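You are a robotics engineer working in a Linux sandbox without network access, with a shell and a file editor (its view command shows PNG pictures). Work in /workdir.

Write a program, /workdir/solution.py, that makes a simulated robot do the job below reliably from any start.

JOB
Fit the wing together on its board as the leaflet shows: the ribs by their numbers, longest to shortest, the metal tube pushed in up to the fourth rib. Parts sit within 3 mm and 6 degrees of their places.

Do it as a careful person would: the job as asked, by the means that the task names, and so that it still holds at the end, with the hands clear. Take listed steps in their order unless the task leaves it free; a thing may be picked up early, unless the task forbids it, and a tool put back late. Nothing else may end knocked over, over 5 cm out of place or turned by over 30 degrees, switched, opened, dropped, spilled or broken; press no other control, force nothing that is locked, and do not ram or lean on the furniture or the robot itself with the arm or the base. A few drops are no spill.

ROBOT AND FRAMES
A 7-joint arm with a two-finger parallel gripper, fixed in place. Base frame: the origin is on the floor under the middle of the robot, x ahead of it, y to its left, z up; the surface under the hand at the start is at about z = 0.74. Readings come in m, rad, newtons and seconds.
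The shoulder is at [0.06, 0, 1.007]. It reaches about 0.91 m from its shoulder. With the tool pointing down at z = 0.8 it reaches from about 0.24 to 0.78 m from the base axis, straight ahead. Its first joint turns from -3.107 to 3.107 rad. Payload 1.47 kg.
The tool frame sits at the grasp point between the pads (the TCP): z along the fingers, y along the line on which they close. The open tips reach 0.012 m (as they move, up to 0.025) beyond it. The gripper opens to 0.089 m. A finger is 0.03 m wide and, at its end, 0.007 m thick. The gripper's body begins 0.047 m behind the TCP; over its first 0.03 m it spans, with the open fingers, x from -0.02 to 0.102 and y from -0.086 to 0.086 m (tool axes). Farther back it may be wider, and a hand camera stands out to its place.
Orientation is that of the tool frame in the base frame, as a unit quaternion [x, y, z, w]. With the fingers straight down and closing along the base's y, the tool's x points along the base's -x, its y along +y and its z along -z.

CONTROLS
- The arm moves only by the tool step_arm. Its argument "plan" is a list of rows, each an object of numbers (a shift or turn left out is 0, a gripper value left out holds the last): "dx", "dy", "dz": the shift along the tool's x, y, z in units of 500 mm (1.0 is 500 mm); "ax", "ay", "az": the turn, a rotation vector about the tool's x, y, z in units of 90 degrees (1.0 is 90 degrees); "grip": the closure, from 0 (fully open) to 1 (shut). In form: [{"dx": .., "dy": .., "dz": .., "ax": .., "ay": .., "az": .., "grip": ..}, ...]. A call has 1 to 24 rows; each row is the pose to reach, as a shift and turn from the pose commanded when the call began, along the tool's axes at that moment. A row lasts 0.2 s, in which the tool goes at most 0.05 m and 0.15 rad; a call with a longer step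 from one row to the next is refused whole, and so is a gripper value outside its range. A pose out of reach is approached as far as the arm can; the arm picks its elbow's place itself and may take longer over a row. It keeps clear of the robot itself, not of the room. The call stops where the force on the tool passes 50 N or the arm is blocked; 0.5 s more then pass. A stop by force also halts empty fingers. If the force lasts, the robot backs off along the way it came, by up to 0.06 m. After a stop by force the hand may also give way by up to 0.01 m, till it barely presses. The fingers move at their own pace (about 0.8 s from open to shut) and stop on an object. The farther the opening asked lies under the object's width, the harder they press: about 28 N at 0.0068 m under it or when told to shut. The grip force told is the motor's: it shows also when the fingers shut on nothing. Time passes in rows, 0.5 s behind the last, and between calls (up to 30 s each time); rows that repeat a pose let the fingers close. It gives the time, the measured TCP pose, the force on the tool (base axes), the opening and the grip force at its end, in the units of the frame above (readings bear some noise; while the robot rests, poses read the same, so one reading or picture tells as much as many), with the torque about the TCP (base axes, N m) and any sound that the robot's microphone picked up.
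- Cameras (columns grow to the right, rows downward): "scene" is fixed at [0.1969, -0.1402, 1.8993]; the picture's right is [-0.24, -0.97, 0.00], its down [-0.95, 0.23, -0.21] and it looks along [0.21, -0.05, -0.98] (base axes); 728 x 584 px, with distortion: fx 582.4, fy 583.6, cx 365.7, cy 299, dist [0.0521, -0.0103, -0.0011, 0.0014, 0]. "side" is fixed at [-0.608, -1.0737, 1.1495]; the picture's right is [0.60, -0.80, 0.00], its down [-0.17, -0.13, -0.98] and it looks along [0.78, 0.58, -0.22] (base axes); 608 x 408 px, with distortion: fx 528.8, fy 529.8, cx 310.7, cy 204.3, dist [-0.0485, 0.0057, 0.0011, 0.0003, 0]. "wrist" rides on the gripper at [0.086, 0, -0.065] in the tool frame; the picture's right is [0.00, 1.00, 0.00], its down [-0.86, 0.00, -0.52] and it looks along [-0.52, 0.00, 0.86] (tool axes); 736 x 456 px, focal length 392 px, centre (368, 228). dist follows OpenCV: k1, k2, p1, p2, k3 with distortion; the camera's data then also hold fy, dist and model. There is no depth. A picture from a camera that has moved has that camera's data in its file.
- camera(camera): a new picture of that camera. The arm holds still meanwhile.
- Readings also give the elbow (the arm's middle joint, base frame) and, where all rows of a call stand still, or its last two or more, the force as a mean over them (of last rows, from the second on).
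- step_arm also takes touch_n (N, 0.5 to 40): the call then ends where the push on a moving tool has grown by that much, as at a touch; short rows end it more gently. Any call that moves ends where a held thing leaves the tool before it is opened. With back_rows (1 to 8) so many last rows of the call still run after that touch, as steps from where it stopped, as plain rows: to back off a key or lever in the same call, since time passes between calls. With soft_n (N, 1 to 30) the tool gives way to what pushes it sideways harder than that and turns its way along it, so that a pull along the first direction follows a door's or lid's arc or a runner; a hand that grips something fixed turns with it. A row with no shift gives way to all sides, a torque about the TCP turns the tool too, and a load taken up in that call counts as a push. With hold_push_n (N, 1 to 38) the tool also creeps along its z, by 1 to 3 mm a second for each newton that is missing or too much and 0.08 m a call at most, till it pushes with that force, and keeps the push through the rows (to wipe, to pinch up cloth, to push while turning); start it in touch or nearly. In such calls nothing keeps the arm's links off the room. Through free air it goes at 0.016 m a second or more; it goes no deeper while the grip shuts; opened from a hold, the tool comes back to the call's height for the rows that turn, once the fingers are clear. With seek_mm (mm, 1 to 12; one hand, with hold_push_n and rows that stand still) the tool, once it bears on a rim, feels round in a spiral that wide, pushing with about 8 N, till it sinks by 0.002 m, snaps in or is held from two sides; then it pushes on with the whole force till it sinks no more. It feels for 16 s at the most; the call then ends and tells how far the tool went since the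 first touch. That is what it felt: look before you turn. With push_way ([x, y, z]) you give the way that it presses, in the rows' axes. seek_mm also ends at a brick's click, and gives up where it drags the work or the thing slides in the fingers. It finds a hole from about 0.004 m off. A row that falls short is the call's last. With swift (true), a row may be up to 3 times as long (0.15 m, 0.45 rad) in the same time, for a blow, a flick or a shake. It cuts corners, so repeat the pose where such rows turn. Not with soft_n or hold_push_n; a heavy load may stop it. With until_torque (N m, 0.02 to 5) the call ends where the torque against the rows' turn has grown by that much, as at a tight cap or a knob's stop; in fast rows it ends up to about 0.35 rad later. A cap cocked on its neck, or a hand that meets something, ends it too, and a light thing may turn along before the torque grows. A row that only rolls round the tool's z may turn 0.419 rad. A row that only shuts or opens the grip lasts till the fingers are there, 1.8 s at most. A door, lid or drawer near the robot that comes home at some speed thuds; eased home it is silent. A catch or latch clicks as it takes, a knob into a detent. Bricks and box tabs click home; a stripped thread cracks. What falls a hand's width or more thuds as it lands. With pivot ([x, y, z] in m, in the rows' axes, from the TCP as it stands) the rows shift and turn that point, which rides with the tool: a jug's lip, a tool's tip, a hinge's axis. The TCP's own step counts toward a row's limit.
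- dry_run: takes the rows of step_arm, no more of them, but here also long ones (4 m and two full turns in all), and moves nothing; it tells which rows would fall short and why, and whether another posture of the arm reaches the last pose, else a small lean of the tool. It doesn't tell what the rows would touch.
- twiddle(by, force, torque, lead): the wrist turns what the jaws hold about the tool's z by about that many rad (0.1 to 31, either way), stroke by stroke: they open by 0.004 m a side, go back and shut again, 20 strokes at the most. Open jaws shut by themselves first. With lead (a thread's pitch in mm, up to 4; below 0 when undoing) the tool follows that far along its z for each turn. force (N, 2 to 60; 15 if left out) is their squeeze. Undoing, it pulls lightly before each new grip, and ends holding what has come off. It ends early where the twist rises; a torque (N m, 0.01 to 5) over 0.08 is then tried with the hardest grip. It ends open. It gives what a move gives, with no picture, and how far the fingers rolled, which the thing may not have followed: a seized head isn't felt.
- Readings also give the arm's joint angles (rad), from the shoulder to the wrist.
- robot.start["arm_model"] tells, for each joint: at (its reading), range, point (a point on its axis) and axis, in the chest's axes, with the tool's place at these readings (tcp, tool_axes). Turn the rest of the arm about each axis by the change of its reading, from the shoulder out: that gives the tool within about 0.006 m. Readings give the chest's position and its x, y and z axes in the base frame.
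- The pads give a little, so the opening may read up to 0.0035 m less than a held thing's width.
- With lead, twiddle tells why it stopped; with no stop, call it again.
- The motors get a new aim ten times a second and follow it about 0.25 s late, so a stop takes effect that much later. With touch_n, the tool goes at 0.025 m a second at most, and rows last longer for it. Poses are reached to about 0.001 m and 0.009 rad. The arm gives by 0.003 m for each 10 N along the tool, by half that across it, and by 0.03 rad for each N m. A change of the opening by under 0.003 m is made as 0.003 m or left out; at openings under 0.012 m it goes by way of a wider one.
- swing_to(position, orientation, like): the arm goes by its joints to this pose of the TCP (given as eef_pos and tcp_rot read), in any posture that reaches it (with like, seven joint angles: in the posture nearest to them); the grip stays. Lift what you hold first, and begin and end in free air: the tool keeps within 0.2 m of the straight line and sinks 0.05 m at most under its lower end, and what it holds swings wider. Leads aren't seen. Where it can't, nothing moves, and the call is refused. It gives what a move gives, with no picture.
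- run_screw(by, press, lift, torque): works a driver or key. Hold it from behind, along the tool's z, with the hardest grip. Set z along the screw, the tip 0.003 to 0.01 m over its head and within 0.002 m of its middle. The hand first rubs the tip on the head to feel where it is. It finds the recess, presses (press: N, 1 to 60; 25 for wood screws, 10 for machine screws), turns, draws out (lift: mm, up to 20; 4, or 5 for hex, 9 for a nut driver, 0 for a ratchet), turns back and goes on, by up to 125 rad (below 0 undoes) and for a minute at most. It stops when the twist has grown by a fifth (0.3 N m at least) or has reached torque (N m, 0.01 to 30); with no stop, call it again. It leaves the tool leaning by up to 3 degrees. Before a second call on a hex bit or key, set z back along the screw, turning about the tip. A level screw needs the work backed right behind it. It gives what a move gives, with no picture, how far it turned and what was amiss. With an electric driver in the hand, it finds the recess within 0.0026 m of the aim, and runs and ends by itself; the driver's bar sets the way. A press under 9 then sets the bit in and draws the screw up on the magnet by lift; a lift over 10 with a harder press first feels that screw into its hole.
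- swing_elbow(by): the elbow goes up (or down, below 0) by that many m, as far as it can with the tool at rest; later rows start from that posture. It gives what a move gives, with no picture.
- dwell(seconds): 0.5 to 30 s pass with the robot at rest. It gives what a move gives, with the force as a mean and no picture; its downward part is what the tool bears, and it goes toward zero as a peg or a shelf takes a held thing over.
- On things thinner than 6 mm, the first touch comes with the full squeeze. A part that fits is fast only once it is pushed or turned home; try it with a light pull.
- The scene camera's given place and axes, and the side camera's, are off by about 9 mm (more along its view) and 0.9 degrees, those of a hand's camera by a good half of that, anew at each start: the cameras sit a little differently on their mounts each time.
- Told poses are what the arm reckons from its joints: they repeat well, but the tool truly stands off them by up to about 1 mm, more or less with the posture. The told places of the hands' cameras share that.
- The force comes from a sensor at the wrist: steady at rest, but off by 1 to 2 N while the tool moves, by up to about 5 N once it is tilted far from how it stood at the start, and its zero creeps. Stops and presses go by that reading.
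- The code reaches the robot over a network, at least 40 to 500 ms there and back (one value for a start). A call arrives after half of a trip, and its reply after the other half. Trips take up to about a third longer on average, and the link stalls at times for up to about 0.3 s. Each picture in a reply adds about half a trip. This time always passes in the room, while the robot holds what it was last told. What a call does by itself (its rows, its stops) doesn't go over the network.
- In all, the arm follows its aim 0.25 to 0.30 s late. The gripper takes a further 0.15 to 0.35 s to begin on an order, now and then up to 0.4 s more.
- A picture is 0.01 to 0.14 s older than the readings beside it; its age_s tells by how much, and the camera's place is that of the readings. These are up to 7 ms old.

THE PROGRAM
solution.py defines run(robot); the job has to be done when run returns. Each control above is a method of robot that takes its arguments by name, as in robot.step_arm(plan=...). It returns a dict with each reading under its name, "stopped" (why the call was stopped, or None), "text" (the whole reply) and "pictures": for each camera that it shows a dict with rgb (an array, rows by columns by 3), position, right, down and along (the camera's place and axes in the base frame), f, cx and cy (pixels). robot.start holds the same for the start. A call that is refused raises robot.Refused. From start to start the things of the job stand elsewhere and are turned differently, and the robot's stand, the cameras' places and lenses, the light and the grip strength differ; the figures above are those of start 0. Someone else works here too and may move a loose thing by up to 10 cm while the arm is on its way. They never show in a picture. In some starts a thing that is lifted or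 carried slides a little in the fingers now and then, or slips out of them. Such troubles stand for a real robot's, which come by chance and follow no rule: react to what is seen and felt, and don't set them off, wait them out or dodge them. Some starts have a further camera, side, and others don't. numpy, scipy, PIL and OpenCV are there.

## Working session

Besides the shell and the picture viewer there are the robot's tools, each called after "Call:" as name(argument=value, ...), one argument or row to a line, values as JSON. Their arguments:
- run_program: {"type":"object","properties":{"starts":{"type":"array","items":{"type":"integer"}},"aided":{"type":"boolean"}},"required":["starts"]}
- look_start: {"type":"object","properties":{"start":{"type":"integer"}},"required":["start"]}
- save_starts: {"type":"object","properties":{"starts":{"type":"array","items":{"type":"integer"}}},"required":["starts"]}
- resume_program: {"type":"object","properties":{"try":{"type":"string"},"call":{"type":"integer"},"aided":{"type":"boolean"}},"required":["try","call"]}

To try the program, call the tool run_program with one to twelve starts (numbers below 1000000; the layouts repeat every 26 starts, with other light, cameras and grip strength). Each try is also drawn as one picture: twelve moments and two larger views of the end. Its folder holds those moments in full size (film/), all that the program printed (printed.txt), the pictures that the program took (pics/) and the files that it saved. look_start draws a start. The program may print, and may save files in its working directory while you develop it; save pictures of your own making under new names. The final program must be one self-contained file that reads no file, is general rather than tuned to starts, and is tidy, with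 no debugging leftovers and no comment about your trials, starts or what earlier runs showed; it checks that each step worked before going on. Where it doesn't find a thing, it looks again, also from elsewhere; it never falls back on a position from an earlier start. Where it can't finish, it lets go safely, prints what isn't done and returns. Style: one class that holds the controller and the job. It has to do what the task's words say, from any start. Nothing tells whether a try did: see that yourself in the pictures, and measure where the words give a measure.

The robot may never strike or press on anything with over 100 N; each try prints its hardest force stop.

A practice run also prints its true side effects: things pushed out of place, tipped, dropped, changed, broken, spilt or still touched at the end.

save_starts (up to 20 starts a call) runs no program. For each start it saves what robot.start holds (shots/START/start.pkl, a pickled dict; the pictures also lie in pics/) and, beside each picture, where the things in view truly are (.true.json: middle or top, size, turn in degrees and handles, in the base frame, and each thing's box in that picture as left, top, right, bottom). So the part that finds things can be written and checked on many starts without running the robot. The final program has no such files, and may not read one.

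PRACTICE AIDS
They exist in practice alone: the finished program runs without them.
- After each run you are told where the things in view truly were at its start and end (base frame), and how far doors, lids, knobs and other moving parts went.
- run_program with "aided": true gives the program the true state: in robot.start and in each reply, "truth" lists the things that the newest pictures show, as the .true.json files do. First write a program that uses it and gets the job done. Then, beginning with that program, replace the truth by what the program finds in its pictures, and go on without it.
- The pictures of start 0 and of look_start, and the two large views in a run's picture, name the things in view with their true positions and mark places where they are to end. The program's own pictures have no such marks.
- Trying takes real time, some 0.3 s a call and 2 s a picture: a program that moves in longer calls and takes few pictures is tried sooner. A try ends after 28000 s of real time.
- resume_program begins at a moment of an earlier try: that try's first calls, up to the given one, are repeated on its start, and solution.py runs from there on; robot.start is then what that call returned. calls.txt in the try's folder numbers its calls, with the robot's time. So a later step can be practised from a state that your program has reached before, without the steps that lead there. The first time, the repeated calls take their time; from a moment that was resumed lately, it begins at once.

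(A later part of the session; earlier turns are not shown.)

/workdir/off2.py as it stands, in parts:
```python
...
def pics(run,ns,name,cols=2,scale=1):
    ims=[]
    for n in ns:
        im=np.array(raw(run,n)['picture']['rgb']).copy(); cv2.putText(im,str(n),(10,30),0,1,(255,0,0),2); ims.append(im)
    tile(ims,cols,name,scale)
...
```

```bash
cd /workdir && cat src/c_find.py src/x_dev.py
```

```text
# ---------------------------------------------------------------- finding things

def on_plane(view, pixels, height):
    """Where the rays through pixels meet a level plane."""
    rays = np.c_[(pixels - view.centre) / view.focal, np.ones(len(pixels))] @ view.camera[:3, :3].T
    return view.camera[:3, 3] + rays * ((height - view.camera[2, 3]) / np.minimum(rays[:, 2], -0.05))[:, None]


def match_blocks(view, blocks):
    """The board's rough pose from the pattern of its orange blocks, or None."""
    colours = cv2.blur(view.image, (2, 2))
    red, blue = tint_of(colours)
    orange = (red > 0.4) & (blue < -0.4) & (colours[..., 0] > 0.4 * view.white) & view.free
    _, _, stats, middles = cv2.connectedComponentsWithStats(orange.astype(np.uint8))
    spots = on_plane(view, middles[stats[:, 4] >= 5][1:], BOARD_Z + 4)[:, :2]
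    if not 6 <= len(spots) <= 120:
        return None
    spots = spots[:, 0] + 1j * spots[:, 1]
    model = np.array([complex(*block.corners.mean(0)[:2]) for block in blocks])
    best, result = 5.5, None
    for yaw in np.radians(np.arange(0, 360, 1.5)):
        shifts = (spots[:, None] - model * np.exp(1j * yaw))
        trials = shifts.ravel()
        scores = np.exp(-np.abs(shifts - trials[:, None, None]).min(2) ** 2 / 50).sum(1)
        if scores.max() > best:
            best, middle = scores.max(), trials[scores.argmax()]
            result = pose(middle.real, middle.imag, BOARD_Z, yaw)
    return result


def materials(view):
    """A map of the picture for each material: 1 where it shows, -1 where something else does, 0 where unknown."""
    colours = cv2.GaussianBlur(view.image, (0, 0), 0.7)
    table = is_table(colours) & view.free
    if table.mean() > 0.02:
        weight = cv2.blur(table.astype(np.float32), (81, 81))[..., None]
        light = cv2.blur(colours * table[..., None], (81, 81)) + 0.03 * np.median(colours[table], 0)
        colours = colours * (weight + 0.03) / light * np.exp([TABLE_TINT[0], 0, TABLE_TINT[1]]) * 115
    red, blue = tint_of(colours)
    level, warmth = colours[..., 1] / 200, red - blue
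    grey = (red > -0.1) & (warmth < 0.23)
    span = np.ones((int(16 * view.focal / (view.camera[2, 3] - BOARD_Z)) | 1,) * 2, np.uint8)
    beyond = cv2.morphologyEx((grey & view.free & (view.board == 0)).astype(np.uint8), cv2.MORPH_OPEN, span)
    beyond = cv2.morphologyEx(cv2.dilate(beyond, span), cv2.MORPH_CLOSE, span, iterations=3) > 0
    scarlet = (red > 0.5) & (blue > -0.48 * red) & (level > 0.08)
    wood = (red > -0.02) & (red < 0.72) & (warmth > 0.2) & ~scarlet
    masks = dict(rib=wood, edge=wood & (red < 0.19) & (level > 0.6) & (warmth < 0.8),
                 spar=wood & ((red > 0.16) | (level < 0.6)), tip=scarlet,
                 carbon=grey & (level < np.where(view.board, 0.4, 0.75)), tube=grey & (level > 0.35) & (view.board == 0))
    return {kind: np.where(mask & ~beyond, 1, -1).astype(np.float32) * view.clear for kind, mask in masks.items()}


def lay_flat(view, layer, height, cell):
    """A map of the picture as seen from above on a level plane, and the place of the map's middle."""
    middle = on_plane(view, view.centre[None], height)[0]
    half = int(min(1.15 * np.linalg.norm(middle - view.camera[:3, 3]), 500) / cell)
    grid = np.arange(-half, half + 1) * cell
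    points = np.dstack([*np.meshgrid(grid, grid), np.zeros((len(grid),) * 2)]) + middle
    pixels = project(view, apply(view.seen, points)).astype(np.float32)
    return cv2.remap(layer, pixels[..., 0], pixels[..., 1], cv2.INTER_LINEAR), middle


def find_bars(view, layer, length, width, height, least, cell=2.0):
    """Poses of rectangles that are filled with a material and have little of it round them, best first."""
    flat, middle = lay_flat(view, layer, height, cell)
    half = len(flat) // 2
    inner = [int(size / cell) | 1 for size in (length - 4, width - 2)]
    boxes = [inner, (inner[0] + 14, inner[1]), (inner[0], inner[1] + 10), (inner[0], inner[1] + 14)]
    peaks = []
    for angle in np.arange(0, 180, 1.0 if length > 10 * width else 2.0):
        turned = cv2.warpAffine(flat, cv2.getRotationMatrix2D((half, half), angle, 1), flat.shape)
        bar, longer, wide, wider = (cv2.boxFilter(turned, -1, box, normalize=False) for box in boxes)
        fill = bar / np.prod(inner)
        score = fill - 0.15 * (longer - bar) / (14 * inner[1]) - 0.4 * (wider - wide) / (4 * inner[0])
        score[fill < least] = 0
        while score.max() > least + 0.2:
            row, column = np.unravel_index(score.argmax(), score.shape)
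            place = pose(*middle, np.radians(angle)) @ pose((column - half) * cell, (row - half) * cell)
            peaks.append((score[row, column], place))
            score[max(0, row - inner[1] - 4):row + inner[1] + 5] = 0
    found = []
    for _, place in sorted(peaks, key=lambda peak: -peak[0]):
        if not any(overlap(place, other, length, width + 12) for other in found):
            found.append(place)
    return found


def overlap(place, other, length, width):
    """Whether two rectangles lie along each other."""
    x, y, _ = apply(inverse(other) @ place, np.outer(np.linspace(-0.5, 0.5, 9), (length, 0, 0))).T
    return ((abs(x) < length / 2) & (abs(y) < width)).mean() > 0.3


def fit(part, guess, views, spreads, reaches=(8, 4, 2.5, 2)):
    """The pose near a guess at which a part's outline meets the pictures, and how many of its points agree."""
    values, count = adjust(views, lambda x: [view.seen @ guess @ twist(x) for view in views],
                           lambda view, relation, reach: outline_marks(view, part.shape, part.kind, relation, reach),
                           spreads, reaches)
    return guess @ twist(values), count


def cover(view, layer, shape, place):
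    """The area of a shape's silhouette that shows a material, less the area that does not."""
    mask = paint(view, shape, view.seen @ place, 3)
    return float((cv2.resize(mask.astype(np.float32), layer.shape[::-1], interpolation=cv2.INTER_AREA) * layer).sum())


def likeness(view, layer, shape, place):
    """1 where a material fills a shape's silhouette and is nowhere round it, 0 where nothing sets it off."""
    mask = paint(view, shape, view.seen @ place)
    ring = cv2.dilate(mask, np.ones((9, 9), np.uint8)) > cv2.dilate(mask, np.ones((5, 5), np.uint8))
    if mask.sum() < 50 or not ring.any():
        return 0.0
    return float(layer[mask > 0].mean() - layer[ring].mean()) / 2


def spar_hue(view, part, place):
    """How yellow a spar is: the main spar is of a yellower wood than the rear one."""
    inside = (cv2.erode(paint(view, part.shape, view.seen @ place), np.ones((3, 3), np.uint8)) > 0) & view.free
    red, blue = tint_of(view.image[inside])
    return -np.median(blue) / max(np.median(red), 0.01) if inside.any() else 0.0


def slid(view, place, height):
    """A pose moved along the camera's line of sight to another height."""
    eye, result = view.camera[:3, 3], place.copy()
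    result[:3, 3] = eye + (place[:3, 3] - eye) * (height - eye[2]) / (place[2, 3] - eye[2])
    return result


def measure(part, guess, views, surfaces):
    """A part's pose from a wide and a close view; it is tried both ways round and on each surface."""
    options = []
    for surface, turn in product(surfaces, (0,) if part.kind in ('carbon', 'tube') else (0, np.pi)):
        place = raised(slid(views[0], guess, surface + part.height / 2), -part.height / 2) @ pose(yaw=turn)
        if part.kind in ('spar', 'edge'):
            place, _ = fit(part, place, views, [4, 3, 4, 1, 40, 20], (14, 8, 4, 2.5))
            options.append(fit(part, place, views[1:], [2, 1, 1, 40 if part.kind == 'spar' else 1, 5, 5], (3, 2, 2)))
        else:
            place, _ = fit(part, place, views[1:], [4, 4, 0.01, 0.01, 0.01, 40], (14, 14, 8, 4, 2.5, 2))
            mismatch = np.linalg.norm((slid(views[0], guess, surface + part.height / 2) - place)[:2, 3])
            options.append((place, fit(part, place, views, [1, 1, 0.01, 0.01, 0.01, 5], (3, 2))[1] - 5 * mismatch))
    return max(options, key=lambda option: option[1])[0]


def upright(part, place):
    """A fitted pose without its roll, which the fingers take out, and without a pitch that is mere noise."""
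    yaw, pitch, _ = Rotation.from_matrix(place[:3, :3]).as_euler('ZYX')
    middle = pose(*apply(place, (0, 0, part.height / 2)), yaw, pitch if abs(pitch) > 0.015 else 0)
    return middle @ pose(z=-part.height / 2)


def read_rack(views, rack, ribs):
    """The ribs that stand in the rack, each with its pose; they are told apart by their lengths."""
    floor = SimpleNamespace(kind='rib', shape=prism(box_outline(100, 4), 0, -106, 106))
    rack, _ = fit(floor, raised(rack, TABLE_Z - rack[2, 3]), views, [4, 4, 0.01, 0.01, 0.01, 30], (12, 6, 3, 2))
    layers = [materials(view)['rib'] * (paint(view, floor.shape, view.seen @ rack) == 0) for view in views]
    scores, places = np.zeros((2, 8, len(ribs))), {}
    for way, slot_number, number in np.ndindex(scores.shape):
        guess = rack @ pose(26 * slot_number - 91, 0, RACK_Z - TABLE_Z, (way - 0.5) * np.pi)
        place, _ = fit(ribs[number], guess, views, [2, 1, 0.01, 0.01, 0.01, 8], (6, 2.5))
        places[way, slot_number, number] = place
        scores[way, slot_number, number] = sum(cover(view, layer, ribs[number].shape, place)
                                               for view, layer in zip(views, layers))
    scores[scores.max(2).sum(1).argmax()] += 40
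    found = []
    for slot_number in range(8):
        way, number = np.unravel_index(scores[:, slot_number].argmax(), (2, len(ribs)))
        if scores[way, slot_number, number] > 150:
            found.append((ribs[number], places[way, slot_number, number]))
    return found


import pickle, time, traceback, zlib
np.set_printoptions(suppress=True, linewidth=220, precision=2)


def show(m):
    return f"{m[:3, 3].round(1)} ypr{np.degrees(Rotation.from_matrix(m[:3, :3]).as_euler('ZYX')).round(1)}"


class Dev(WingBuilder):
    shots = 0
    troubles = 0
    log = None

    def out(self, *a):
        if self.log is None:
            self.log = open('log.txt', 'w')
        print(*a, file=self.log, flush=True)

    def note(self, *a):
        self.out(f"[{self.reply['time_s']:.0f}]", *a)

    def trouble(self, part, trouble):
        self.note('TROUBLE', part.name, trouble)
        self.troubles += 1
        if self.troubles >= LIMIT:
            self.robot.camera(camera='scene')
            raise self.robot.Refused('dev limit')

    def trace(self, target, options):
        r = self.reply
        e = untwist(inverse(target) @ self.measured())
        t = r['text'].split('\n')
        extra = [l for l in t if not any(l.startswith(k) for k in ('time_s', 'eef_pos', 'tcp_rot', 'ft_force', 'moment', 'opening', 'grasp_force', 'joint angles', 'elbow', 'chest', 'joints allow', 'mean force'))]
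        self.out(f"   ~{r['time_s']:.1f} at {target[:3, 3].round(1)} h{np.degrees(heading_of(target)):.0f} e{e.round(1)} F{r['ft_force']} M{r['moment']} o{r['opening'] * 1000:.1f} g{r['grasp_force']} {options or ''} {' | '.join(extra)[:260]}")

    def keep(self, picture):
        self.shots += 1
        v = make_view(picture, self.measured()[:3, 3], 0, 1)
        self.out(f"   #pic {self.shots} e{untwist(inverse(self.aim) @ v.tool).round(1)} j{self.reply['joint angles']}")
        pickle.dump(dict(picture=picture, position=self.measured()[:3, 3], aim=self.aim, opening=self.opening(), mount=self.mount, board=self.board, gains=self.gains, held=self.held,
                         parts=[(p.name, p.pose, p.fitted) for p in self.parts], time=self.reply['time_s']), open(f'p{self.shots}.pkl', 'wb'))


LIMIT = 3


def run(robot):
    try:
        Dev(robot).work()
    except Exception:
        traceback.print_exc()
```

```bash
cd /workdir && sed -n 1,330p src/d_robot.py
```

```text
# ---------------------------------------------------------------- the job

def require(condition, trouble):
    if not condition:
        raise RuntimeError(trouble)


class WingBuilder:
    """Moves the arm, looks through the hand's camera and fits the parts."""

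    def __init__(self, robot):
        self.robot = robot
        self.reply = robot.start
        self.aim = self.measured()
        self.parts = make_parts()
        self.blocks = jig_blocks(self.parts)
        self.jig = joined(self.blocks)
        self.lines = plan_lines()
        self.sheet = prism([(-210, -117.5), (210, -117.5), (210, 117.5), (-210, 117.5)], 2, -0.01, 0, 5)
        self.slab = moved(prism(box_outline(235, 20), 0, -210, 210, 50), pose(z=-20))
        self.gains = None           # white balance
        self.mount = np.eye(4)      # the camera's true pose, seen from its told pose
        self.board = None           # the board's latest pose
        self.bench = None           # the board's first pose, round which things are laid out
        self.rest_z = REST_Z        # height of the strips' rest, as the arm reckons it
        self.held = None            # pose of the part in the fingers, in the tool's frame

    # ------------------------------------------------------------ the arm

    def measured(self):
        matrix = np.eye(4)
        matrix[:3, :3] = Rotation.from_quat(self.reply['tcp_rot']).as_matrix()
        matrix[:3, 3] = np.array(self.reply['eef_pos']) * 1000
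        return matrix

    def opening(self):
        return self.reply['opening'] * 1000

    def follow(self, poses, opening=None, **options):
        """Runs through the poses, one a row; returns whether the last was reached."""
        for first in range(0, len(poses), 24):
            batch = poses[first:first + 24]
            rows = []
            for target in batch:
                step = untwist(inverse(self.aim) @ target) / ([500] * 3 + [500 * np.pi] * 3)
                rows.append(dict(zip(('dx', 'dy', 'dz', 'ax', 'ay', 'az'), map(float, step))))
                if opening is not None:
                    rows[-1]['grip'] = float(np.clip(1 - opening / FULL_OPENING, 0, 1))
            self.reply = self.robot.step_arm(plan=rows, **options)
            self.trace(batch[-1], options)  #DEV
            here = self.measured()
            if 'lies on the row' in self.reply['text']:
                self.aim = nearest_on_path([self.aim] + batch, here[:3, 3])
                return False
            if self.reply['stopped'] or 'out of reach' in self.reply['text']:
                self.aim = here
                return False
            self.aim = batch[-1]
        return True

    def move(self, *targets, opening=None, stride=45.0, **options):
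        return self.follow(trail(self.aim, targets, stride), opening, **options)

    def set_opening(self, opening):
        self.follow([self.aim], opening)

    def swing(self, target):
        """Goes by the joints into the elbow-up posture, which also makes the commanded pose known exactly."""
        bearing = bearing_of(target[:3, 3])
        like = [bearing, -0.2, 0, 2.0, 0, 1.3, wrap(bearing - heading_of(target))]
        try:
            self.reply = self.robot.swing_to(position=list(target[:3, 3] / 1000), like=list(map(float, like)),
                                             orientation=list(Rotation.from_matrix(target[:3, :3]).as_quat()))
        except self.robot.Refused as error:
            self.note('swing refused', error)  #DEV
            return False
        self.trace(target, 'swing')  #DEV
        self.aim = self.measured() if self.reply['stopped'] else target
        return not self.reply['stopped']

    def hazard(self, tool, load=()):
        """A cost for a pose that strains the arm or brings hand or load near the leaflet or the arm's foot."""
        points = apply(tool, np.vstack([HAND, *load]))
        depth = 130 - np.linalg.norm(points[:, :2] - SHOULDER[:2], axis=1).min()
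        if self.bench is not None:
            u, v, z = apply(inverse(self.bench), points).T
            depth = max(depth, np.min([270 - abs(u), v - 220 - 0.25 * z, 260 - z], 0).max())
        return 3 * strain(tool) + max(0.0, depth) / 3

    def easiest(self, options):
        """Of pairs of a cost and a pose, the pose for which cost and hazard are least."""
        return min(options, key=lambda option: option[0] + self.hazard(option[1]))[1]

    def route(self, target, height, load=()):
        """Poses up to a height and across to above the target, drawn back from the leaflet where need be."""
        start, end = (raised(tool, max(0.0, height - tool[2, 3])) for tool in (self.aim, target))
        back = np.zeros(3) if self.bench is None else -self.bench[:3, 1]
        options = []
        for first, second in product((0, 70, 140), repeat=2):
            poses = trail(self.aim, [start, shifted(start, first * back), shifted(end, second * back), end], 45)
            options.append(((first + second) / 70 + sum(self.hazard(tool, load) for tool in poses), poses))
        return min(options, key=lambda option: option[0])[1]

    def travel(self, target, opening=None):
        """Brings the empty hand to a pose; returns whether it got there."""
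        if self.aim[2, 3] < 830:
            self.move(raised(self.aim, 835 - self.aim[2, 3]))
        poses = self.route(target, CRUISE_Z)
        if not self.follow(poses, opening) and self.reply['stopped']:
            self.move(raised(self.aim, 40))
        if np.linalg.norm(self.aim[:3, 3] - poses[-1][:3, 3]) < 150:
            self.swing(poses[-1])
        return self.aim is target or self.move(target)

    # ------------------------------------------------------------ the camera

    def view_of(self, picture):
        if self.gains is None:
            self.gains = white_balance(picture['rgb'])
        gains = np.ones(3, np.float32) if self.gains is None else self.gains
        view = make_view(picture, self.measured()[:3, 3], self.opening(), gains)
        view.camera = view.camera @ self.mount
        view.seen = inverse(view.camera)
        view.free = view.board = view.clear = unhidden(view, self.mount)
        if self.board is not None:
            view.board = paint(view, self.sheet, view.seen @ self.board)
            slab, margin = paint(view, self.slab, view.seen @ self.board), np.ones((5, 5), np.uint8)
            view.clear = view.free & (cv2.dilate(slab, margin) <= cv2.erode(view.board, margin))
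        return view

    def photo(self):
        self.reply = self.robot.dwell(seconds=0.5)
        picture = self.robot.camera(camera='wrist')['pictures']['wrist']
        self.keep(picture)  #DEV
        return self.view_of(picture)

    def look(self, tool, opening=FULL_OPENING):
        self.travel(tool, opening)
        return self.photo()

    def look_down(self, point, distance):
        """A view of a point from above."""
        return self.look(self.easiest([
            (2 * abs(lean - CAMERA_TILT) + abs(turn), viewpoint(point, distance, bearing_of(point) + turn, lean))
            for lean in (0.2, 0.35, CAMERA_TILT, 0.7, 0.9) for turn in (0, 0.4, -0.4)]))

    def look_across(self, part, place):
        """A view of a strip's whole length, from the side."""
        middle, distance = apply(place, (0, 0, part.height / 2)), 150 + part.length / 4
        return self.look(self.easiest([
            (cost + 0.2 * abs(wrap(heading - heading_of(self.aim))), viewpoint(middle, distance, heading, lean))
            for heading in heading_of(place) + np.array([0.5, -0.5]) * np.pi
            for cost, lean in ((0, -0.1), (0.3, 0.05), (0.8, 0.2), (1.5, 1.05))]))

    # ------------------------------------------------------------ the board

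    def board_marks(self, view, relation, reach):
        marks = line_marks(view, self.lines, relation, reach), outline_marks(view, self.jig, 'block', relation, reach)
        return [np.vstack(pair) for pair in zip(*marks)]

    def spot_board(self, view):
        """The board's rough pose and a view of it; looks round the table if the given view does not show it."""
        for bearing in (None, 0.35, -0.3, 0.9, -0.9, 0.0, 1.5, -1.5):
            if bearing is not None:
                point = apply(pose(*SHOULDER[:2], BOARD_Z, bearing), (400, 0, 0))
                view = self.look(viewpoint(point, 420, bearing, 0.3))
            rough = match_blocks(view, self.blocks)
            if rough is not None:
                view = self.look(viewpoint(rough[:3, 3], 330, heading_of(rough) + np.pi / 2, 0.3))
                rough = match_blocks(view, self.blocks)
            if rough is not None:
                return rough, view
        raise RuntimeError('the board is nowhere to be seen')

    def calibrate(self):
        """Finds the board and, from several views of it, how the camera sits on the hand."""
        rough, view = self.spot_board(self.view_of(self.robot.start['pictures']['wrist']))
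        self.bench, views = rough, [view]
        for u, distance, turn, lean in ((-90, 190, 1, 0), (-110, 170, 0, 0), (110, 170, 0, 0), (90, 170, 1, 0.1),
                                        (120, 190, 2, 0), (-100, 170, 2, 0)):
            tool = viewpoint(apply(rough, (u, 0, 0)), distance, heading_of(rough) + turn * np.pi / 2, lean)
            views.append(self.look(tool))

        def board_at(values):
            return rough @ twist([*values[6:9], 0, 0, values[9]])

        values, count = adjust(views, lambda x: [inverse(view.camera @ twist(x[:6])) @ board_at(x) for view in views],
                               self.board_marks, [10, 10, 10, 15, 15, 15, 10, 10, 0.3, 20], (30, 20, 12, 6, 3, 2))
        self.note('calibrated', values.round(2), count)  #DEV
        require(count > 2500, 'the views of the board do not agree')
        self.mount, self.board = twist(values[:6]), board_at(values)

    def board_in(self, view):
        """The board's pose as this view shows it, free of the arm's own errors."""
        values, count = adjust([view], lambda x: [view.seen @ self.board @ twist(x)], self.board_marks,
                               [1, 1, 0.2, 0.5, 0.5, 2], (6, 3, 2))
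        board = self.board @ twist(values)
        count += len(outline_marks(view, self.sheet, 'sheet', view.seen @ board, 2)[0])
        self.note('board', values.round(2), count)  #DEV
        require(count > 35, 'the board is not where it was')
        return board

    # ------------------------------------------------------------ finding the parts

    def locate(self, part):
        """Looks over the table, first where such parts are laid out, until the part is found."""
        side = -1 if part.kind in ('rib', 'tip') else 1
        for u, v in ((425, 20), (0, 60), (-425, 20), (620, 160), (560, -140), (380, 260), (-600, 120)):
            wide = self.look_down(apply(self.bench, (side * u, v, -20)), 430)
            if part.kind == 'rib':
                self.survey_rack(wide)
            else:
                self.survey(part, wide)
            if part.pose is not None:
                return
        raise RuntimeError('it is nowhere to be seen')

    def surfaces(self, place):
        """The heights at which a part may lie at this place."""
        u, v, _ = apply(inverse(self.board), place[:3, 3])
        return [BOARD_Z] if abs(u) < 210 and abs(v) < 118 else [self.rest_z, self.rest_z + TABLE_Z - REST_Z]

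    def survey(self, part, wide):
        """Takes a close look at each thing in a wide view that may be the part."""
        length, width = (104, 24) if part.kind == 'tip' else (part.length, 22 if part.width > 20 else min(part.width, 6))
        layer, guesses = materials(wide)[part.kind], []
        for bar in find_bars(wide, layer, length, width, 756, 0.35)[:6]:
            if any(other.fitted and overlap(bar, self.board @ other.place, other.length, 14) for other in self.parts):
                continue
            place, _ = fit(part, raised(bar, -10), [wide], [6, 4, 3, 0.1, 15, 20])
            score = likeness(wide, layer, part.shape, place)
            if score > 0.4:
                guesses.append((score + self.right_wood(part, wide, place), bar))
        self.note('guesses', [(round(float(score), 2), bar[:2, 3].round()) for score, bar in guesses])  #DEV
        for _, bar in sorted(guesses, key=lambda guess: -guess[0]):
            close = self.look_down(bar[:3, 3], 220) if part.kind == 'tip' else self.look_across(part, raised(bar, -7))
            surfaces = self.surfaces(bar)[-1:] if part.kind == 'tip' else self.surfaces(bar)
            place = measure(part, bar, [wide, close], surfaces)
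            score = likeness(close, materials(close)['rib' if part.kind == 'edge' else part.kind], part.shape, place)
            self.note('measured', part.name, show(place), round(score, 2), self.right_wood(part, close, place))  #DEV
            if score > {'edge': 0.72, 'carbon': 0.4}.get(part.kind, 0.5) and self.right_wood(part, close, place):
                part.pose = upright(part, place)
                if part.kind == 'edge' and abs(place[2, 3] - REST_Z) < 5 and part.pose[2, 0] == 0:
                    self.rest_z = place[2, 3]
                return

    def right_wood(self, part, view, place):
        return part.kind != 'spar' or (spar_hue(view, part, place) > 1.45) == (part is self.parts[0])

    def survey_rack(self, wide):
        """Finds the rack in a wide view and reads which rib stands where."""
        ribs = [part for part in self.parts if part.kind == 'rib']
        for rack in find_bars(wide, materials(wide)['rib'], 212, 100, RACK_Z, 0.6)[:2]:
            if np.cos(heading_of(rack) + np.pi / 2 - bearing_of(rack[:3, 3])) < 0:
                rack = rack @ pose(yaw=np.pi)
            views = [self.look(self.easiest([
                (2 * abs(lean - CAMERA_TILT), viewpoint(apply(rack, (x, -40, 0)), 260, heading_of(rack) + np.pi / 2, lean))
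                for lean in (0.35, CAMERA_TILT, 0.7)])) for x in (-30, 30)]
            for rib, place in read_rack(views, rack, ribs):
                self.note('in rack', rib.name, show(place))  #DEV
                if not rib.fitted:
                    rib.pose = place

    # ------------------------------------------------------------ taking a part

    def plan_grip(self, part):
        """The tool's pose in the part's frame, and its pose for taking it, that are easiest at both ends."""
        on_table = part.pose[2, 3] < RACK_Z - 1.5 and part.kind != 'rib'
        rolls = (0, 0.05, 0.1) + ((0.2, 0.3) if on_table or part.kind == 'tube' else ())
        if part.width > 20:
            rolls = (0,)
        leans = (0, 0.17, 0.35, 0.5, 0.65) if part.kind == 'rib' else (0, 0.17, -0.15, 0.35, -0.3)
        ways = (0, np.pi) if part.kind in ('carbon', 'tube') else (0,)
        target, options = self.board @ part.place, []
        for spot, turn, lean in product(part.spots, (0, np.pi), leans):
            corner = 15 * abs(np.sin(lean))
            tips = max(part.tips, corner - 3) if part.kind == 'tube' else part.tips + corner - (corner > 5) * (part.tips > 3) * 2
            grip = hand((spot, 0, tips), turn, lean) @ pose(z=-fingertip(part.width))
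            cost = abs(spot - part.spots[0]) / 150 + 4 * abs(lean) + (lean < 0) + self.hazard(target @ grip)
            cost += 1.5 * (part.kind == 'rib' and turn > 0) + 0.5 * (40 < abs(spot) < 86 and not on_table)
            for way, roll, sign in product(ways, rolls, (1, -1)):
                place = part.pose @ pose(yaw=way)
                tool = place @ pose(z=max(tips, 0) + 3 * roll) @ pose(roll=sign * roll) @ pose(z=-max(tips, 0)) @ grip
                near = sum(np.linalg.norm(tool[:2, 3] - point) < 20 for point in part.blocked)
                options.append((cost + 12 * roll + 3 * near + self.hazard(tool), grip, tool, place))
        cost, grip, tool, part.pose = min(options, key=lambda option: option[0])
        self.note('grip', round(cost, 2), show(grip), show(tool))  #DEV
        return grip, inverse(part.pose) @ tool

    def holding(self, part):
        return self.reply['grasp_force'] > 10 and -3 < self.opening() - part.width < 1.5

    def pick(self, part):
        """Checks the part's pose from just above it, grips it and lifts it."""
        grip, reach = self.plan_grip(part)
        point = apply(part.pose, (0 if part.kind == 'rib' else grip[0, 3], 0, part.height))
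        view = self.look(aimed(part.pose @ reach, point, 160), part.width + 10)
        ends = 3 if part.kind in ('rib', 'tip') else 0.01
        place, count = fit(part, part.pose, [view], [ends, 3, ends / 2, 0.01, 0.01, 20])
        self.note('hover', untwist(inverse(part.pose) @ place).round(1), count, round(likeness(view, materials(view)['rib' if part.kind == 'edge' else part.kind], part.shape, place), 2))  #DEV
        part.pose = None
        require(count >= 15, 'it is no longer where it was seen')
        tool = place @ reach
        require(self.move(raised(tool, 28)), 'the hand did not get to it')
        self.move(tool, stride=4, touch_n=5)
        short = self.measured()[2, 3] - tool[2, 3]
        if short < 3:
            self.set_opening(0)
        if short >= 3 or not self.holding(part):
            part.blocked.append(tool[:2, 3])
            raise RuntimeError('the fingers did not get round it')
        slip = untwist(reach @ inverse(self.measured()) @ place)
        self.held = inverse(grip) @ twist(slip * [1, 0, 1, 0, 1, 0])
        self.move(raised(self.aim, 30), stride=8)
        require(self.holding(part), 'it slipped out of the fingers')

    # ------------------------------------------------------------ fitting a part

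    def carry(self, part, place):
        """Brings the part that is held to a pose."""
        tool = place @ inverse(self.held)
        load = [apply(self.held, np.outer(np.linspace(-0.5, 0.5, 7), (part.length, 0, 0)))]
        height = (835 if part.length > 300 else 805) + tool[2, 3] - place[2, 3]
        poses = self.route(tool, height, load)
        arrived = self.follow(poses + path(poses[-1], tool, 20))
        require(self.holding(part), 'it slipped out of the fingers')
        require(arrived, 'the hand did not get to the board')
```

```bash
cd /workdir && sed -n 331,700p src/d_robot.py; cat lg.py off2.py
```

```text
    def sight(self, part):
        """Measures the board and the held part in one picture; returns the tool's pose that fits the part."""
        view = self.photo()
        require(self.holding(part), 'it slipped out of the fingers')
        board = self.board_in(view)
        ends = 2 if part.kind in ('rib', 'tip') else 0.01
        place, count = fit(part, view.tool @ self.held, [view], [ends, 0.5, 0.01, 0.01, 0.01, 3])
        self.note('in hand', untwist(inverse(view.tool @ self.held) @ place).round(2), count)  #DEV
        self.held = inverse(view.tool) @ place
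        return board @ part.place @ inverse(self.held)

    def lower(self, tool, start):
        """Goes down from above a pose until something is touched; returns by how much the hand stays above it."""
        self.move(raised(tool, start), stride=10)
        self.move(raised(tool, -3), stride=1.5, touch_n=5)
        self.note('lowered', untwist(inverse(tool) @ self.measured()).round(1))  #DEV
        return self.measured()[2, 3] - tool[2, 3]

    def seat(self, part):
        """Sets the held part into its place; where it stays high, feels for the place along its length."""
        self.carry(part, raised(self.board @ part.place, 24))
        tool = self.sight(part)
        along = (self.board @ part.place)[:3, 0]
        enough = {'carbon': 6, 'tip': 12.5}.get(part.kind, 1.6 + max(0, -part.tips))
        heights, start = {}, 17
        for shift in (0, 1, -1, 2.2, -2.2, 3.5, -3.5):
            heights[shift] = self.lower(shifted(tool, shift * along), start)
            require(self.holding(part), 'it slipped out of the fingers')
            if heights[shift] < enough:
                break
            start = heights[shift] + 3
            self.move(raised(self.aim, 3))
        else:
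            self.lower(shifted(tool, min(heights, key=lambda shift: heights[shift] + 0.2 * abs(shift)) * along), start)
        self.let_go(part)

    def let_go(self, part):
        self.set_opening(min(FULL_OPENING, max(part.width, self.opening()) + 8))
        self.held = None
        self.move(raised(self.aim, 45), stride=12)

    def press(self, part, point):
        """Pushes the part down with the shut fingers; returns by how much its top then stands too high."""
        top = self.board @ part.place @ pose(*point)
        tool = self.easiest([(0.1 * abs(wrap(heading_of(top) + turn - heading_of(self.aim))),
                              top @ hand((0, 0, fingertip(0)), turn)) for turn in (0, np.pi)])
        self.follow(self.route(raised(tool, 30), tool[2, 3] + 30), 0)
        self.set_opening(0)
        self.move(raised(tool, 15))
        self.move(raised(tool, -3), stride=1.5, touch_n=8)
        height = self.measured()[2, 3] - tool[2, 3]
        self.note('pressed', round(height, 1))  #DEV
        self.move(raised(tool, 45), stride=12)
        return height

    def insert(self, part):
        """Feeds the held tube through the ribs' holes, and pushes it home with the shut fingers."""
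        def tool_at(back, side=0.0, up=0.0):
            return self.board @ part.place @ pose(-back, side, up) @ inverse(self.held)

        self.carry(part, self.board @ part.place @ pose(-140, 0, 15))
        self.photo()  #DEV
        self.move(tool_at(140), stride=6)
        for side, up in ((0, 0), (0, 1.2), (0, -1.2), (1.2, 0), (-1.2, 0), (0, 2.4), (0, -2.4), (0, 3.6), (0, -3.6)):
            self.move(tool_at(138, side, up))
            through = self.move(tool_at(34, side, up), stride=2, touch_n=4)
            self.note('poked', side, up, apply(inverse(self.board @ part.place), (self.measured() @ self.held)[:3, 3]).round(1))  #DEV
            require(self.holding(part), 'it slipped out of the fingers')
            if through:
                break
            self.move(tool_at(140, side, up), stride=5)
        require(through, 'it does not go through the holes')
        self.let_go(part)
        end = self.board @ part.place @ pose(-part.length / 2 - 15, 0, -3)
        tool = self.easiest([(0.1 * abs(wrap(heading_of(end) + turn - heading_of(self.aim))),
                              end @ hand((0, 0, fingertip(0)), turn)) for turn in (0, np.pi)])
        along = end[:3, 0]
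        self.move(raised(shifted(tool, -48 * along), 30), opening=0)
        self.set_opening(0)
        self.move(shifted(tool, -48 * along), stride=4, touch_n=4)
        self.move(shifted(tool, 5 * along), stride=1.5, touch_n=4)
        short = (tool[:3, 3] - self.measured()[:3, 3]) @ along
        self.note('pushed', round(short, 1))  #DEV
        self.move(shifted(self.aim, -6 * along))
        self.move(raised(self.aim, 50), stride=12)
        return abs(short) < 2.5

    def inspect(self, part):
        """Whether a picture shows the part in its place."""
        home = self.board @ part.place
        if part.length > 300:
            view = self.look_across(part, home)
        elif part.kind == 'rib':
            view = self.look(self.easiest([(0.5 * turn, viewpoint(apply(home, (0, -70, 10)), 170, heading_of(home) + turn, 0.1))
                                           for turn in (0, np.pi)]))
        else:
            view = self.look_down(home[:3, 3], 200)
        home = self.board_in(view) @ part.place
        spreads = [3, 3, 1, 0.01, 0.01, 20] if part.kind == 'tip' else [3, 0.3, 3, 0.01, 20, 3]
        place, count = max((fit(part, home @ pose(yaw=turn), [view], spreads)
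                            for turn in ((0, np.pi) if part.kind == 'spar' else (0,))), key=lambda option: option[1])
        error = np.linalg.norm(apply(place, part.body.corners) - apply(home, part.body.corners), axis=1).max()
        self.note('inspected', part.name, untwist(inverse(home) @ place).round(1), count, round(error, 1), round(likeness(view, materials(view)['rib' if part.kind == 'edge' else part.kind], part.shape, place), 2))  #DEV
        part.pose = upright(part, place) if count > 40 else None
        return count > 40 and error < 2.2

    def install(self, part):
        """One attempt at a part, from finding it to checking it in its place."""
        if part.pose is None:
            self.locate(part)
        self.pick(part)
        if part.kind == 'tube':
            require(self.insert(part), 'it did not go home')
            return
        self.seat(part)
        if part.kind == 'tip':
            self.press(part, (8, -3, part.height))
        require(self.inspect(part), 'it does not sit in its place')

    # ------------------------------------------------------------ the whole job

    def recover(self, part):
        """Frees the hand after a trouble; a part that is still held is first set down."""
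        if self.held is not None and self.holding(part):
            self.move(raised(self.aim, -120), stride=3, touch_n=4)
        self.let_go(part)

    def work(self):
        try:
            self.calibrate()
            for part in self.parts:
                for _ in range(ATTEMPTS):
                    self.note('=====', part.name)  #DEV
                    try:
                        self.install(part)
                        part.fitted = True
                        break
                    except RuntimeError as trouble:
                        print(f'{part.name}: {trouble}')
                        self.trouble(part, trouble)  #DEV
                        self.recover(part)
                require(part.fitted, f'the {part.name} could not be fitted')
        except (RuntimeError, self.robot.Refused) as trouble:
            print(f'Stopped: {trouble}.')
        self.move(raised(self.aim, max(0.0, 950 - self.aim[2, 3])), opening=FULL_OPENING)
        missing = [part.name for part in self.parts if not part.fitted]
        print('Not done: ' + ', '.join(missing) if missing else 'The wing is assembled.')
import sys,re
# lg.py run t0 t1 [v]
run,t0,t1=sys.argv[1],float(sys.argv[2]),float(sys.argv[3]); verbose=len(sys.argv)>4; t=0; pic=0
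for l in open(f'/workdir/runs/{run}/log.txt'):
    m=re.match(r'\[(\d+)\]|   ~([\d.]+)',l)
    if m: t=float(m.group(1) or m.group(2))
    if '#pic' in l: pic=l.split()[1]
    if t0<=t<=t1:
        l=re.sub(r' +',' ',l.rstrip()).replace('[ ','[').replace('array','').replace("stopped in row",'STOP').replace('the force on the tool changed by as much as was asked; the commanded pose now lies on the row','touch').replace("{'touch_n': ",'{')
        if l.startswith(' #'): continue
        if l.startswith(' ~'):
            if verbose: print(re.sub(r' M\[[^\]]*\]','',l)[:200])
        else: print(l[:170],f'p{pic}')
import pickle,numpy as np,cv2,time,glob,os,json
np.set_printoptions(suppress=True, linewidth=220, precision=2)
exec(''.join(open(f'/workdir/src/{n}.py').read() for n in ('a_geometry','b_vision','c_find')))
def raw(run,n): return pickle.load(open(f'/workdir/runs/{run}/p{n}.pkl','rb'))
def tile(ims,cols,name,scale=1):
    h,w=ims[0].shape[:2]; rows=(len(ims)+cols-1)//cols
    out=np.zeros((rows*h,cols*w,3),np.uint8)
    for i,im in enumerate(ims): out[i//cols*h:i//cols*h+im.shape[0],i%cols*w:i%cols*w+im.shape[1]]=im[:h,:w] if im.ndim==3 else im[:h,:w,None]
    if scale!=1: out=cv2.resize(out,None,fx=scale,fy=scale,interpolation=cv2.INTER_AREA)
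    cv2.imwrite(f'/workdir/v/{name}.png',out[...,::-1])
def pics(run,ns,name,cols=2,scale=1):
    ims=[]
    for n in ns:
        im=np.array(raw(run,n)['picture']['rgb']).copy(); cv2.putText(im,str(n),(10,30),0,1,(255,0,0),2); ims.append(im)
    tile(ims,cols,name,scale)
PARTS=make_parts(); SHEET=prism(box_outline(235,.1),0,-210,210,50)
SLAB=prism([(-117.5,-20),(117.5,-20),(117.5,0),(-117.5,0)],0,-210,210,50)
STARTS=[0,1,4,5,8,13,20,21,22,24,32,16]
def load(run,n,ref=None):
    r=raw(run,n); q=r if ref is None else raw(run,ref)
    v=make_view(r['picture'],r['position'],r['opening'],q['gains']); v.free=unhidden(v,q['mount']); v.camera=v.camera@q['mount']; v.seen=inverse(v.camera)
    v.board=paint(v,SHEET,v.seen@q['board']); v.B=q['board']; v.clear=v.free&~(cv2.dilate(paint(v,SLAB,v.seen@q['board']),np.ones((5,5),np.uint8))>cv2.erode(v.board,np.ones((5,5),np.uint8))); v.rgb=np.array(r['picture']['rgb']); v.raw=r; v.name=f'{run[4:]}/{n}'
    return v
def truths(run,ns):
    out={}
    for n in ns:
        for t in raw(run,n)['truth'] or []:
            name={'joiner tube':'tube','wing tip block':'tip block'}.get(t['name'],t['name']); yaw=np.radians(t['yaw'])
            if name=='plywood rib': name='rib %d'%round((156-t['size'][1]*1000)/6+1); yaw+=np.pi/2
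            if name=='tip block': yaw+=np.pi/2
            h=[p.height for p in PARTS if p.name==name]
            out[name]=pose(t['centre'][0]*1000,t['centre'][1]*1000,t['centre'][2]*1000-(h[0]/2 if h else 0),yaw)
    return out
LINES=plan_lines(); JIG=joined(jig_blocks(PARTS))
RIM=prism([(-210,-117.5),(210,-117.5),(210,117.5),(-210,117.5)],2,-0.01,0,5)
def picno(run,pat):
    out=[];n=0
    for l in open(f'/workdir/runs/{run}/log.txt'):
        if '#pic' in l: n=int(l.split()[1])
        if pat in l: out.append(n)
    return out
```

View /workdir/start0/pics/000_scene.png

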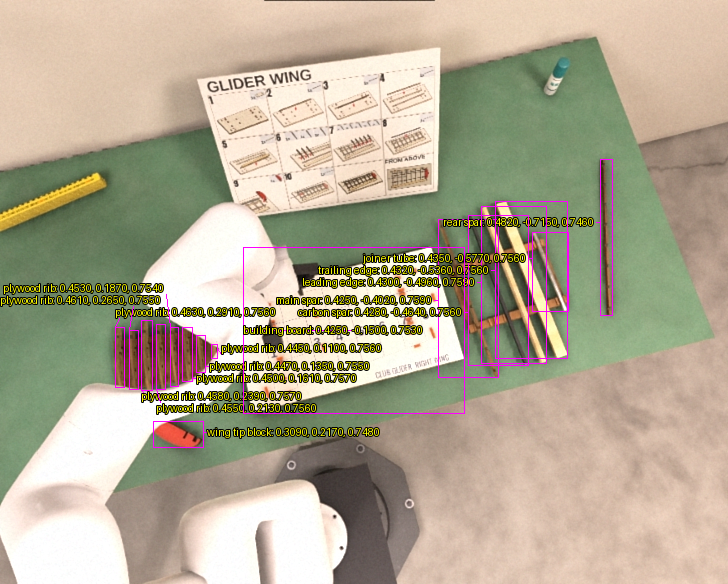

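```bash
cd /workdir && python lg.py 012_start5 55 130 v | cut -c1-260 | head -70; ls runs/012_start5 | head -40; cat runs/012_start5/printed.txt | head
```

```text
 ~55.2 at [757.9 45. 1069.9] h4 e[-0.2 0. -0.1 -3.1 -2.1 -0.9] F[-0.6, 0.2, 0.0] o88.7 g0.1
[56] guesses [(1.77, ([683., 152.])), (0.68, ([758., 172.]))] p8
 ~60.0 at [703.2 132.9 892.5] h-42 e[-0.3 -0. 0.4 1.1 3.2 -0.2] F[0.0, -0.1, -0.5] o88.7 g0.2
 ~61.0 at [703.2 132.9 892.5] h-42 e[-0.4 -0. 0.2 2.3 0.5 -2.8] F[0.0, 0.3, -0.3] o88.7 g0.0 swing
 ~61.9 at [703.2 132.9 892.5] h-42 e[0. 0.3 0.2 4.2 -0.2 -2.8] F[-0.1, 0.4, -0.4] o88.7 g0.0
[63] measured main spar [685.8 153. 751.9] ypr[48.1 -0.1 -1.2] 0.84 True p9
[63] grip 0.0 [0. 0. 28.6] ypr[0. 0. 180.] [685.7 153.1 780.4] ypr[48.1 0. 180. ] p9
 ~66.8 at [683.5 150.6 865. ] h48 e[0.1 -0.2 0.2 -1.8 -0.8 -4.8] F[-0.2, -0.2, -0.4] o13.6 g0.0
 ~68.0 at [683.5 150.6 865. ] h48 e[0.1 -0.1 0.1 2.6 -1. -0.4] F[-0.4, 0.1, -0.4] o13.6 g0.1 swing
 ~69.7 at [683.5 150.6 837.9] h48 e[0.7 0.3 -0.6 0.8 -1.8 -0.4] F[-0.3, 0.5, 0.2] o13.6 g0.1
[71] hover [0. 0.1 -0. -0. 0. 0. ] 157 0.49 p10
 ~72.2 at [685.7 153.2 808.4] h48 e[0.5 0.4 -0.5 2.6 -1. -0.3] F[0.2, 0.0, -0.6] o13.6 g0.0
 ~74.3 at [685.7 153.2 780.4] h48 e[0.3 0. -0.4 0.8 -1.8 -0.3] F[-0.3, 0.1, -0.1] o13.6 g0.0 {5}
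 ~76.5 at [685.7 153.2 780.4] h48 e[0.3 0. -0.6 0.8 -1.8 -0.3] F[-0.2, 0.0, -0.2] o4.1 g25.8
 ~78.0 at [685.7 153.2 810.4] h48 e[0.1 -0.2 -0.3 0.8 -1.8 -0.3] F[0.2, 0.1, -0.5] o4.1 g24.9
 ~80.0 at [502.4 367.7 813.2] h-45 e[191. 14.6 -51.3 3.7 2. -1105.1] F[0.0, 0.4, -0.1] o0.0 g22.9 heard: thud | STOP 6: the held thing left the tool; the commanded pose is now the measured one
[80] TROUBLE main spar it slipped out of the fingers p10
 ~81.3 at [627.2 222.3 864.1] h18 e[0.2 -0.3 0.1 0. 0. 0. ] F[0.0, 0.4, -0.1] o11.9 g0.0
 ~82.8 at [627.2 222.3 909.1] h18 e[-0.1 -0.3 -0.2 0. 0. -0. ] F[-0.3, 0.1, -0.5] o11.9 g0.1
[83] ===== main spar p10
 ~85.7 at [757.9 45. 1069.9] h4 e[-0.2 -1.1 0.3 0.3 -1.9 2.1] F[0.2, 0.3, 0.5] o88.4 g0.0
 ~87.6 at [757.9 45. 1069.9] h4 e[-0.4 -0.2 0.4 0.3 -1.9 2.1] F[0.0, 0.7, 0.5] o88.4 g0.0 swing
 ~88.5 at [757.9 45. 1069.9] h4 e[-0.4 -0.3 0.5 0.3 -1.9 2.1] F[0.0, 0.5, 0.4] o88.4 g0.0
[90] guesses [(0.69, ([762., 176.]))] p11
 ~95.7 at [726.3 207.7 886.8] h138 e[-0.3 -0.4 -0.3 -0.7 3.7 -4. ] F[0.2, 0.0, 0.2] o88.4 g0.1
 ~97.0 at [726.3 207.7 886.8] h138 e[0. -0.3 0.4 -2.1 0. -3.9] F[0.0, 0.0, -0.2] o88.4 g0.0 swing
 ~97.8 at [726.3 207.7 886.8] h138 e[-0.2 -0.3 0.1 -2.9 -1.9 -3.9] F[-0.2, -0.1, -0.2] o88.4 g0.1
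[99] measured main spar [759.8 171.6 750.8] ypr[48. -0.1 -6.9] 0.87 False p12
 ~103.8 at [494.4 351.2 1069.9] h39 e[-0.4 0.1 -0.1 -4. 3.3 -1. ] F[-0.2, 0.2, 0.1] o88.4 g0.2
 ~104.9 at [494.4 351.2 1069.9] h39 e[-0.3 -0. 0.2 -0.3 2.3 -4.5] F[-0.1, 0.6, 0.0] o88.4 g0.0 swing
 ~105.8 at [494.4 351.2 1069.9] h39 e[-0.3 -0.1 0.1 -0.3 2.3 -4.5] F[-0.1, 0.4, 0.1] o88.4 g0.0
[107] guesses [(0.86, ([757., 171.])), (1.59, ([662., 183.])), (1.43, ([760., 95.]))] p13
 ~111.8 at [628.5 216.5 886.8] h135 e[-0.2 -0.2 -0.4 -0.7 4.9 -5. ] F[-0.2, 0.1, 0.0] o88.4 g0.0
 ~112.8 at [628.5 216.5 886.8] h135 e[-0.1 -0.1 -0.1 -0.5 4.9 -2.4] F[0.4, -0.4, -0.5] o88.4 g0.0 swing
 ~113.7 at [628.5 216.5 886.8] h135 e[-0.2 -0.2 0. -0.5 4.9 -2.4] F[0.1, -0.2, -0.6] o88.4 g0.0
[115] measured main spar [669.1 173.1 733.1] ypr[45.2 -0.9 0.7] 0.68 True p14
[115] grip 0.0 [0. 0. 28.6] ypr[0. 0. 180.] [668.8 172.7 761.6] ypr[45.2 -0.9 180. ] p14
 ~118.6 at [665.8 169.7 865. ] h45 e[0.2 0.6 -0.1 2.3 4.1 0.3] F[-0.2, 0.0, -0.3] o14.5 g0.1
 ~119.7 at [665.8 169.7 865. ] h45 e[0.2 0.3 0.3 -0.6 0.7 0.2] F[-0.2, -0.4, -0.2] o14.5 g0.2 swing
 ~120.9 at [665.8 169.7 819. ] h45 e[-0. 0.1 -1. 0.5 3.3 0.3] F[0.2, -0.1, -0.1] o14.5 g0.2
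[122] hover [0. -2.2 -0. -0. -0. -10.7] 100 0.13 p15
 ~123.3 at [670.3 171.1 789.6] h45 e[0.6 -0.2 -1.4 -2.2 4.4 -1.5] F[-0.1, -0.1, 0.4] o14.5 g0.1
 ~125.4 at [670.3 171.1 761.6] h45 e[0.7 0.3 -8.9 -0.7 0.7 -1.5] F[-0.5, -0.1, 0.4] o14.5 g0.0 {5} STOP 7: touch's line, as far along as the tool got
[125] TROUBLE main spar the fingers did not get round it p15
 ~126.5 at [670.3 171.1 770.6] h45 e[-0.4 -0.6 0.1 -0.7 0.7 -1.5] F[-0.3, -0.5, 0.0] o22.3 g0.1
 ~128.0 at [670.3 171.1 815.6] h45 e[-0.1 -0.1 0.1 0.4 3.3 -1.5] F[-0.5, 0.1, -0.2] o22.3 g0.1
[128] ===== main spar p15
 ~128.8 at [670.3 171.1 835. ] h45 e[-0.8 -0.4 0.7 -0.7 0.7 -1.5] F[0.3, -0.1, -0.2] o22.3 g0.1
calls.txt
film
film.png
log.txt
p1.pkl
p10.pkl
p11.pkl
p12.pkl
p13.pkl
p14.pkl
p15.pkl
p16.pkl
p17.pkl
p18.pkl
p19.pkl
p2.pkl
p20.pkl
p21.pkl
p22.pkl
p23.pkl
p24.pkl
p25.pkl
p26.pkl
p3.pkl
p4.pkl
p5.pkl
p6.pkl
p7.pkl
p8.pkl
p9.pkl
pics
printed.txt
solution.py
main spar: it slipped out of the fingers
main spar: the fingers did not get round it
main spar: it is nowhere to be seen
Stopped: dev limit.
Not done: main spar, rear spar, leading edge, trailing edge, rib 1, rib 2, rib 3, rib 4, rib 5, rib 6, rib 7, rib 8, carbon spar, tip block, tube
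```

View /workdir/start0/pics/000_side.png

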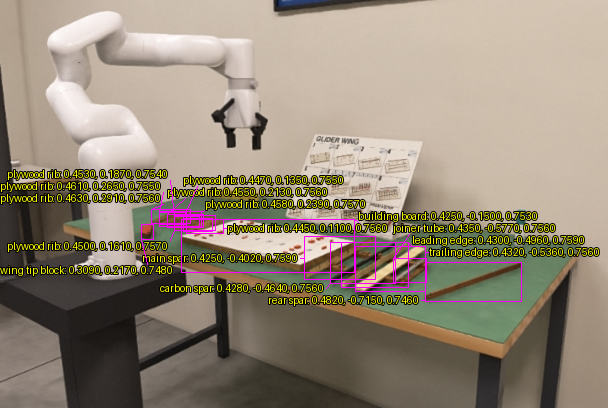

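```bash
cd /workdir && cat > t17.py <<'E'
from off2 import *
pics('012_start5',[9,13,14,15],'a',2)
E
python t17.py; cat runs/012_start5/calls.txt | sed -n 1,70p | cut -c1-120
```

```text
1 7.4 s step_arm
2 8.5 s swing_to
3 9.4 s step_arm
4 10.6 s dwell
5 10.7 s camera
6 13.6 s step_arm
7 14.6 s swing_to
8 15.5 s step_arm
9 16.6 s dwell
10 16.8 s camera
11 20.1 s step_arm
12 21.3 s swing_to
13 22.1 s step_arm
14 23.3 s dwell
15 23.5 s camera
16 25.5 s step_arm
17 26.5 s swing_to
18 27.4 s step_arm
19 28.6 s dwell
20 28.7 s camera
21 32.1 s step_arm
22 33.5 s swing_to
23 34.4 s step_arm
24 35.6 s dwell
25 35.7 s camera
26 39.1 s step_arm
27 40.0 s swing_to
28 40.9 s step_arm
29 42.0 s dwell
30 42.2 s camera
31 44.2 s step_arm
32 45.2 s swing_to
33 46.0 s step_arm
34 47.2 s dwell
35 47.3 s camera
36 52.9 s step_arm
37 54.3 s swing_to
38 55.2 s step_arm
39 56.4 s dwell
40 56.5 s camera
41 60.0 s step_arm
42 61.0 s swing_to
43 61.9 s step_arm
44 63.0 s dwell
45 63.2 s camera
46 66.8 s step_arm
47 68.0 s swing_to
48 69.7 s step_arm
49 70.8 s dwell
50 71.0 s camera
51 72.2 s step_arm
52 74.3 s step_arm
53 76.5 s step_arm
54 78.0 s step_arm
55 80.0 s step_arm
56 81.3 s step_arm
57 82.8 s step_arm
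58 85.7 s step_arm
59 87.6 s swing_to
60 88.5 s step_arm
61 89.6 s dwell
62 89.8 s camera
63 95.7 s step_arm
64 97.0 s swing_to
65 97.8 s step_arm
66 99.0 s dwell
67 99.2 s camera
68 103.8 s step_arm
69 104.9 s swing_to
70 105.8 s step_arm
```

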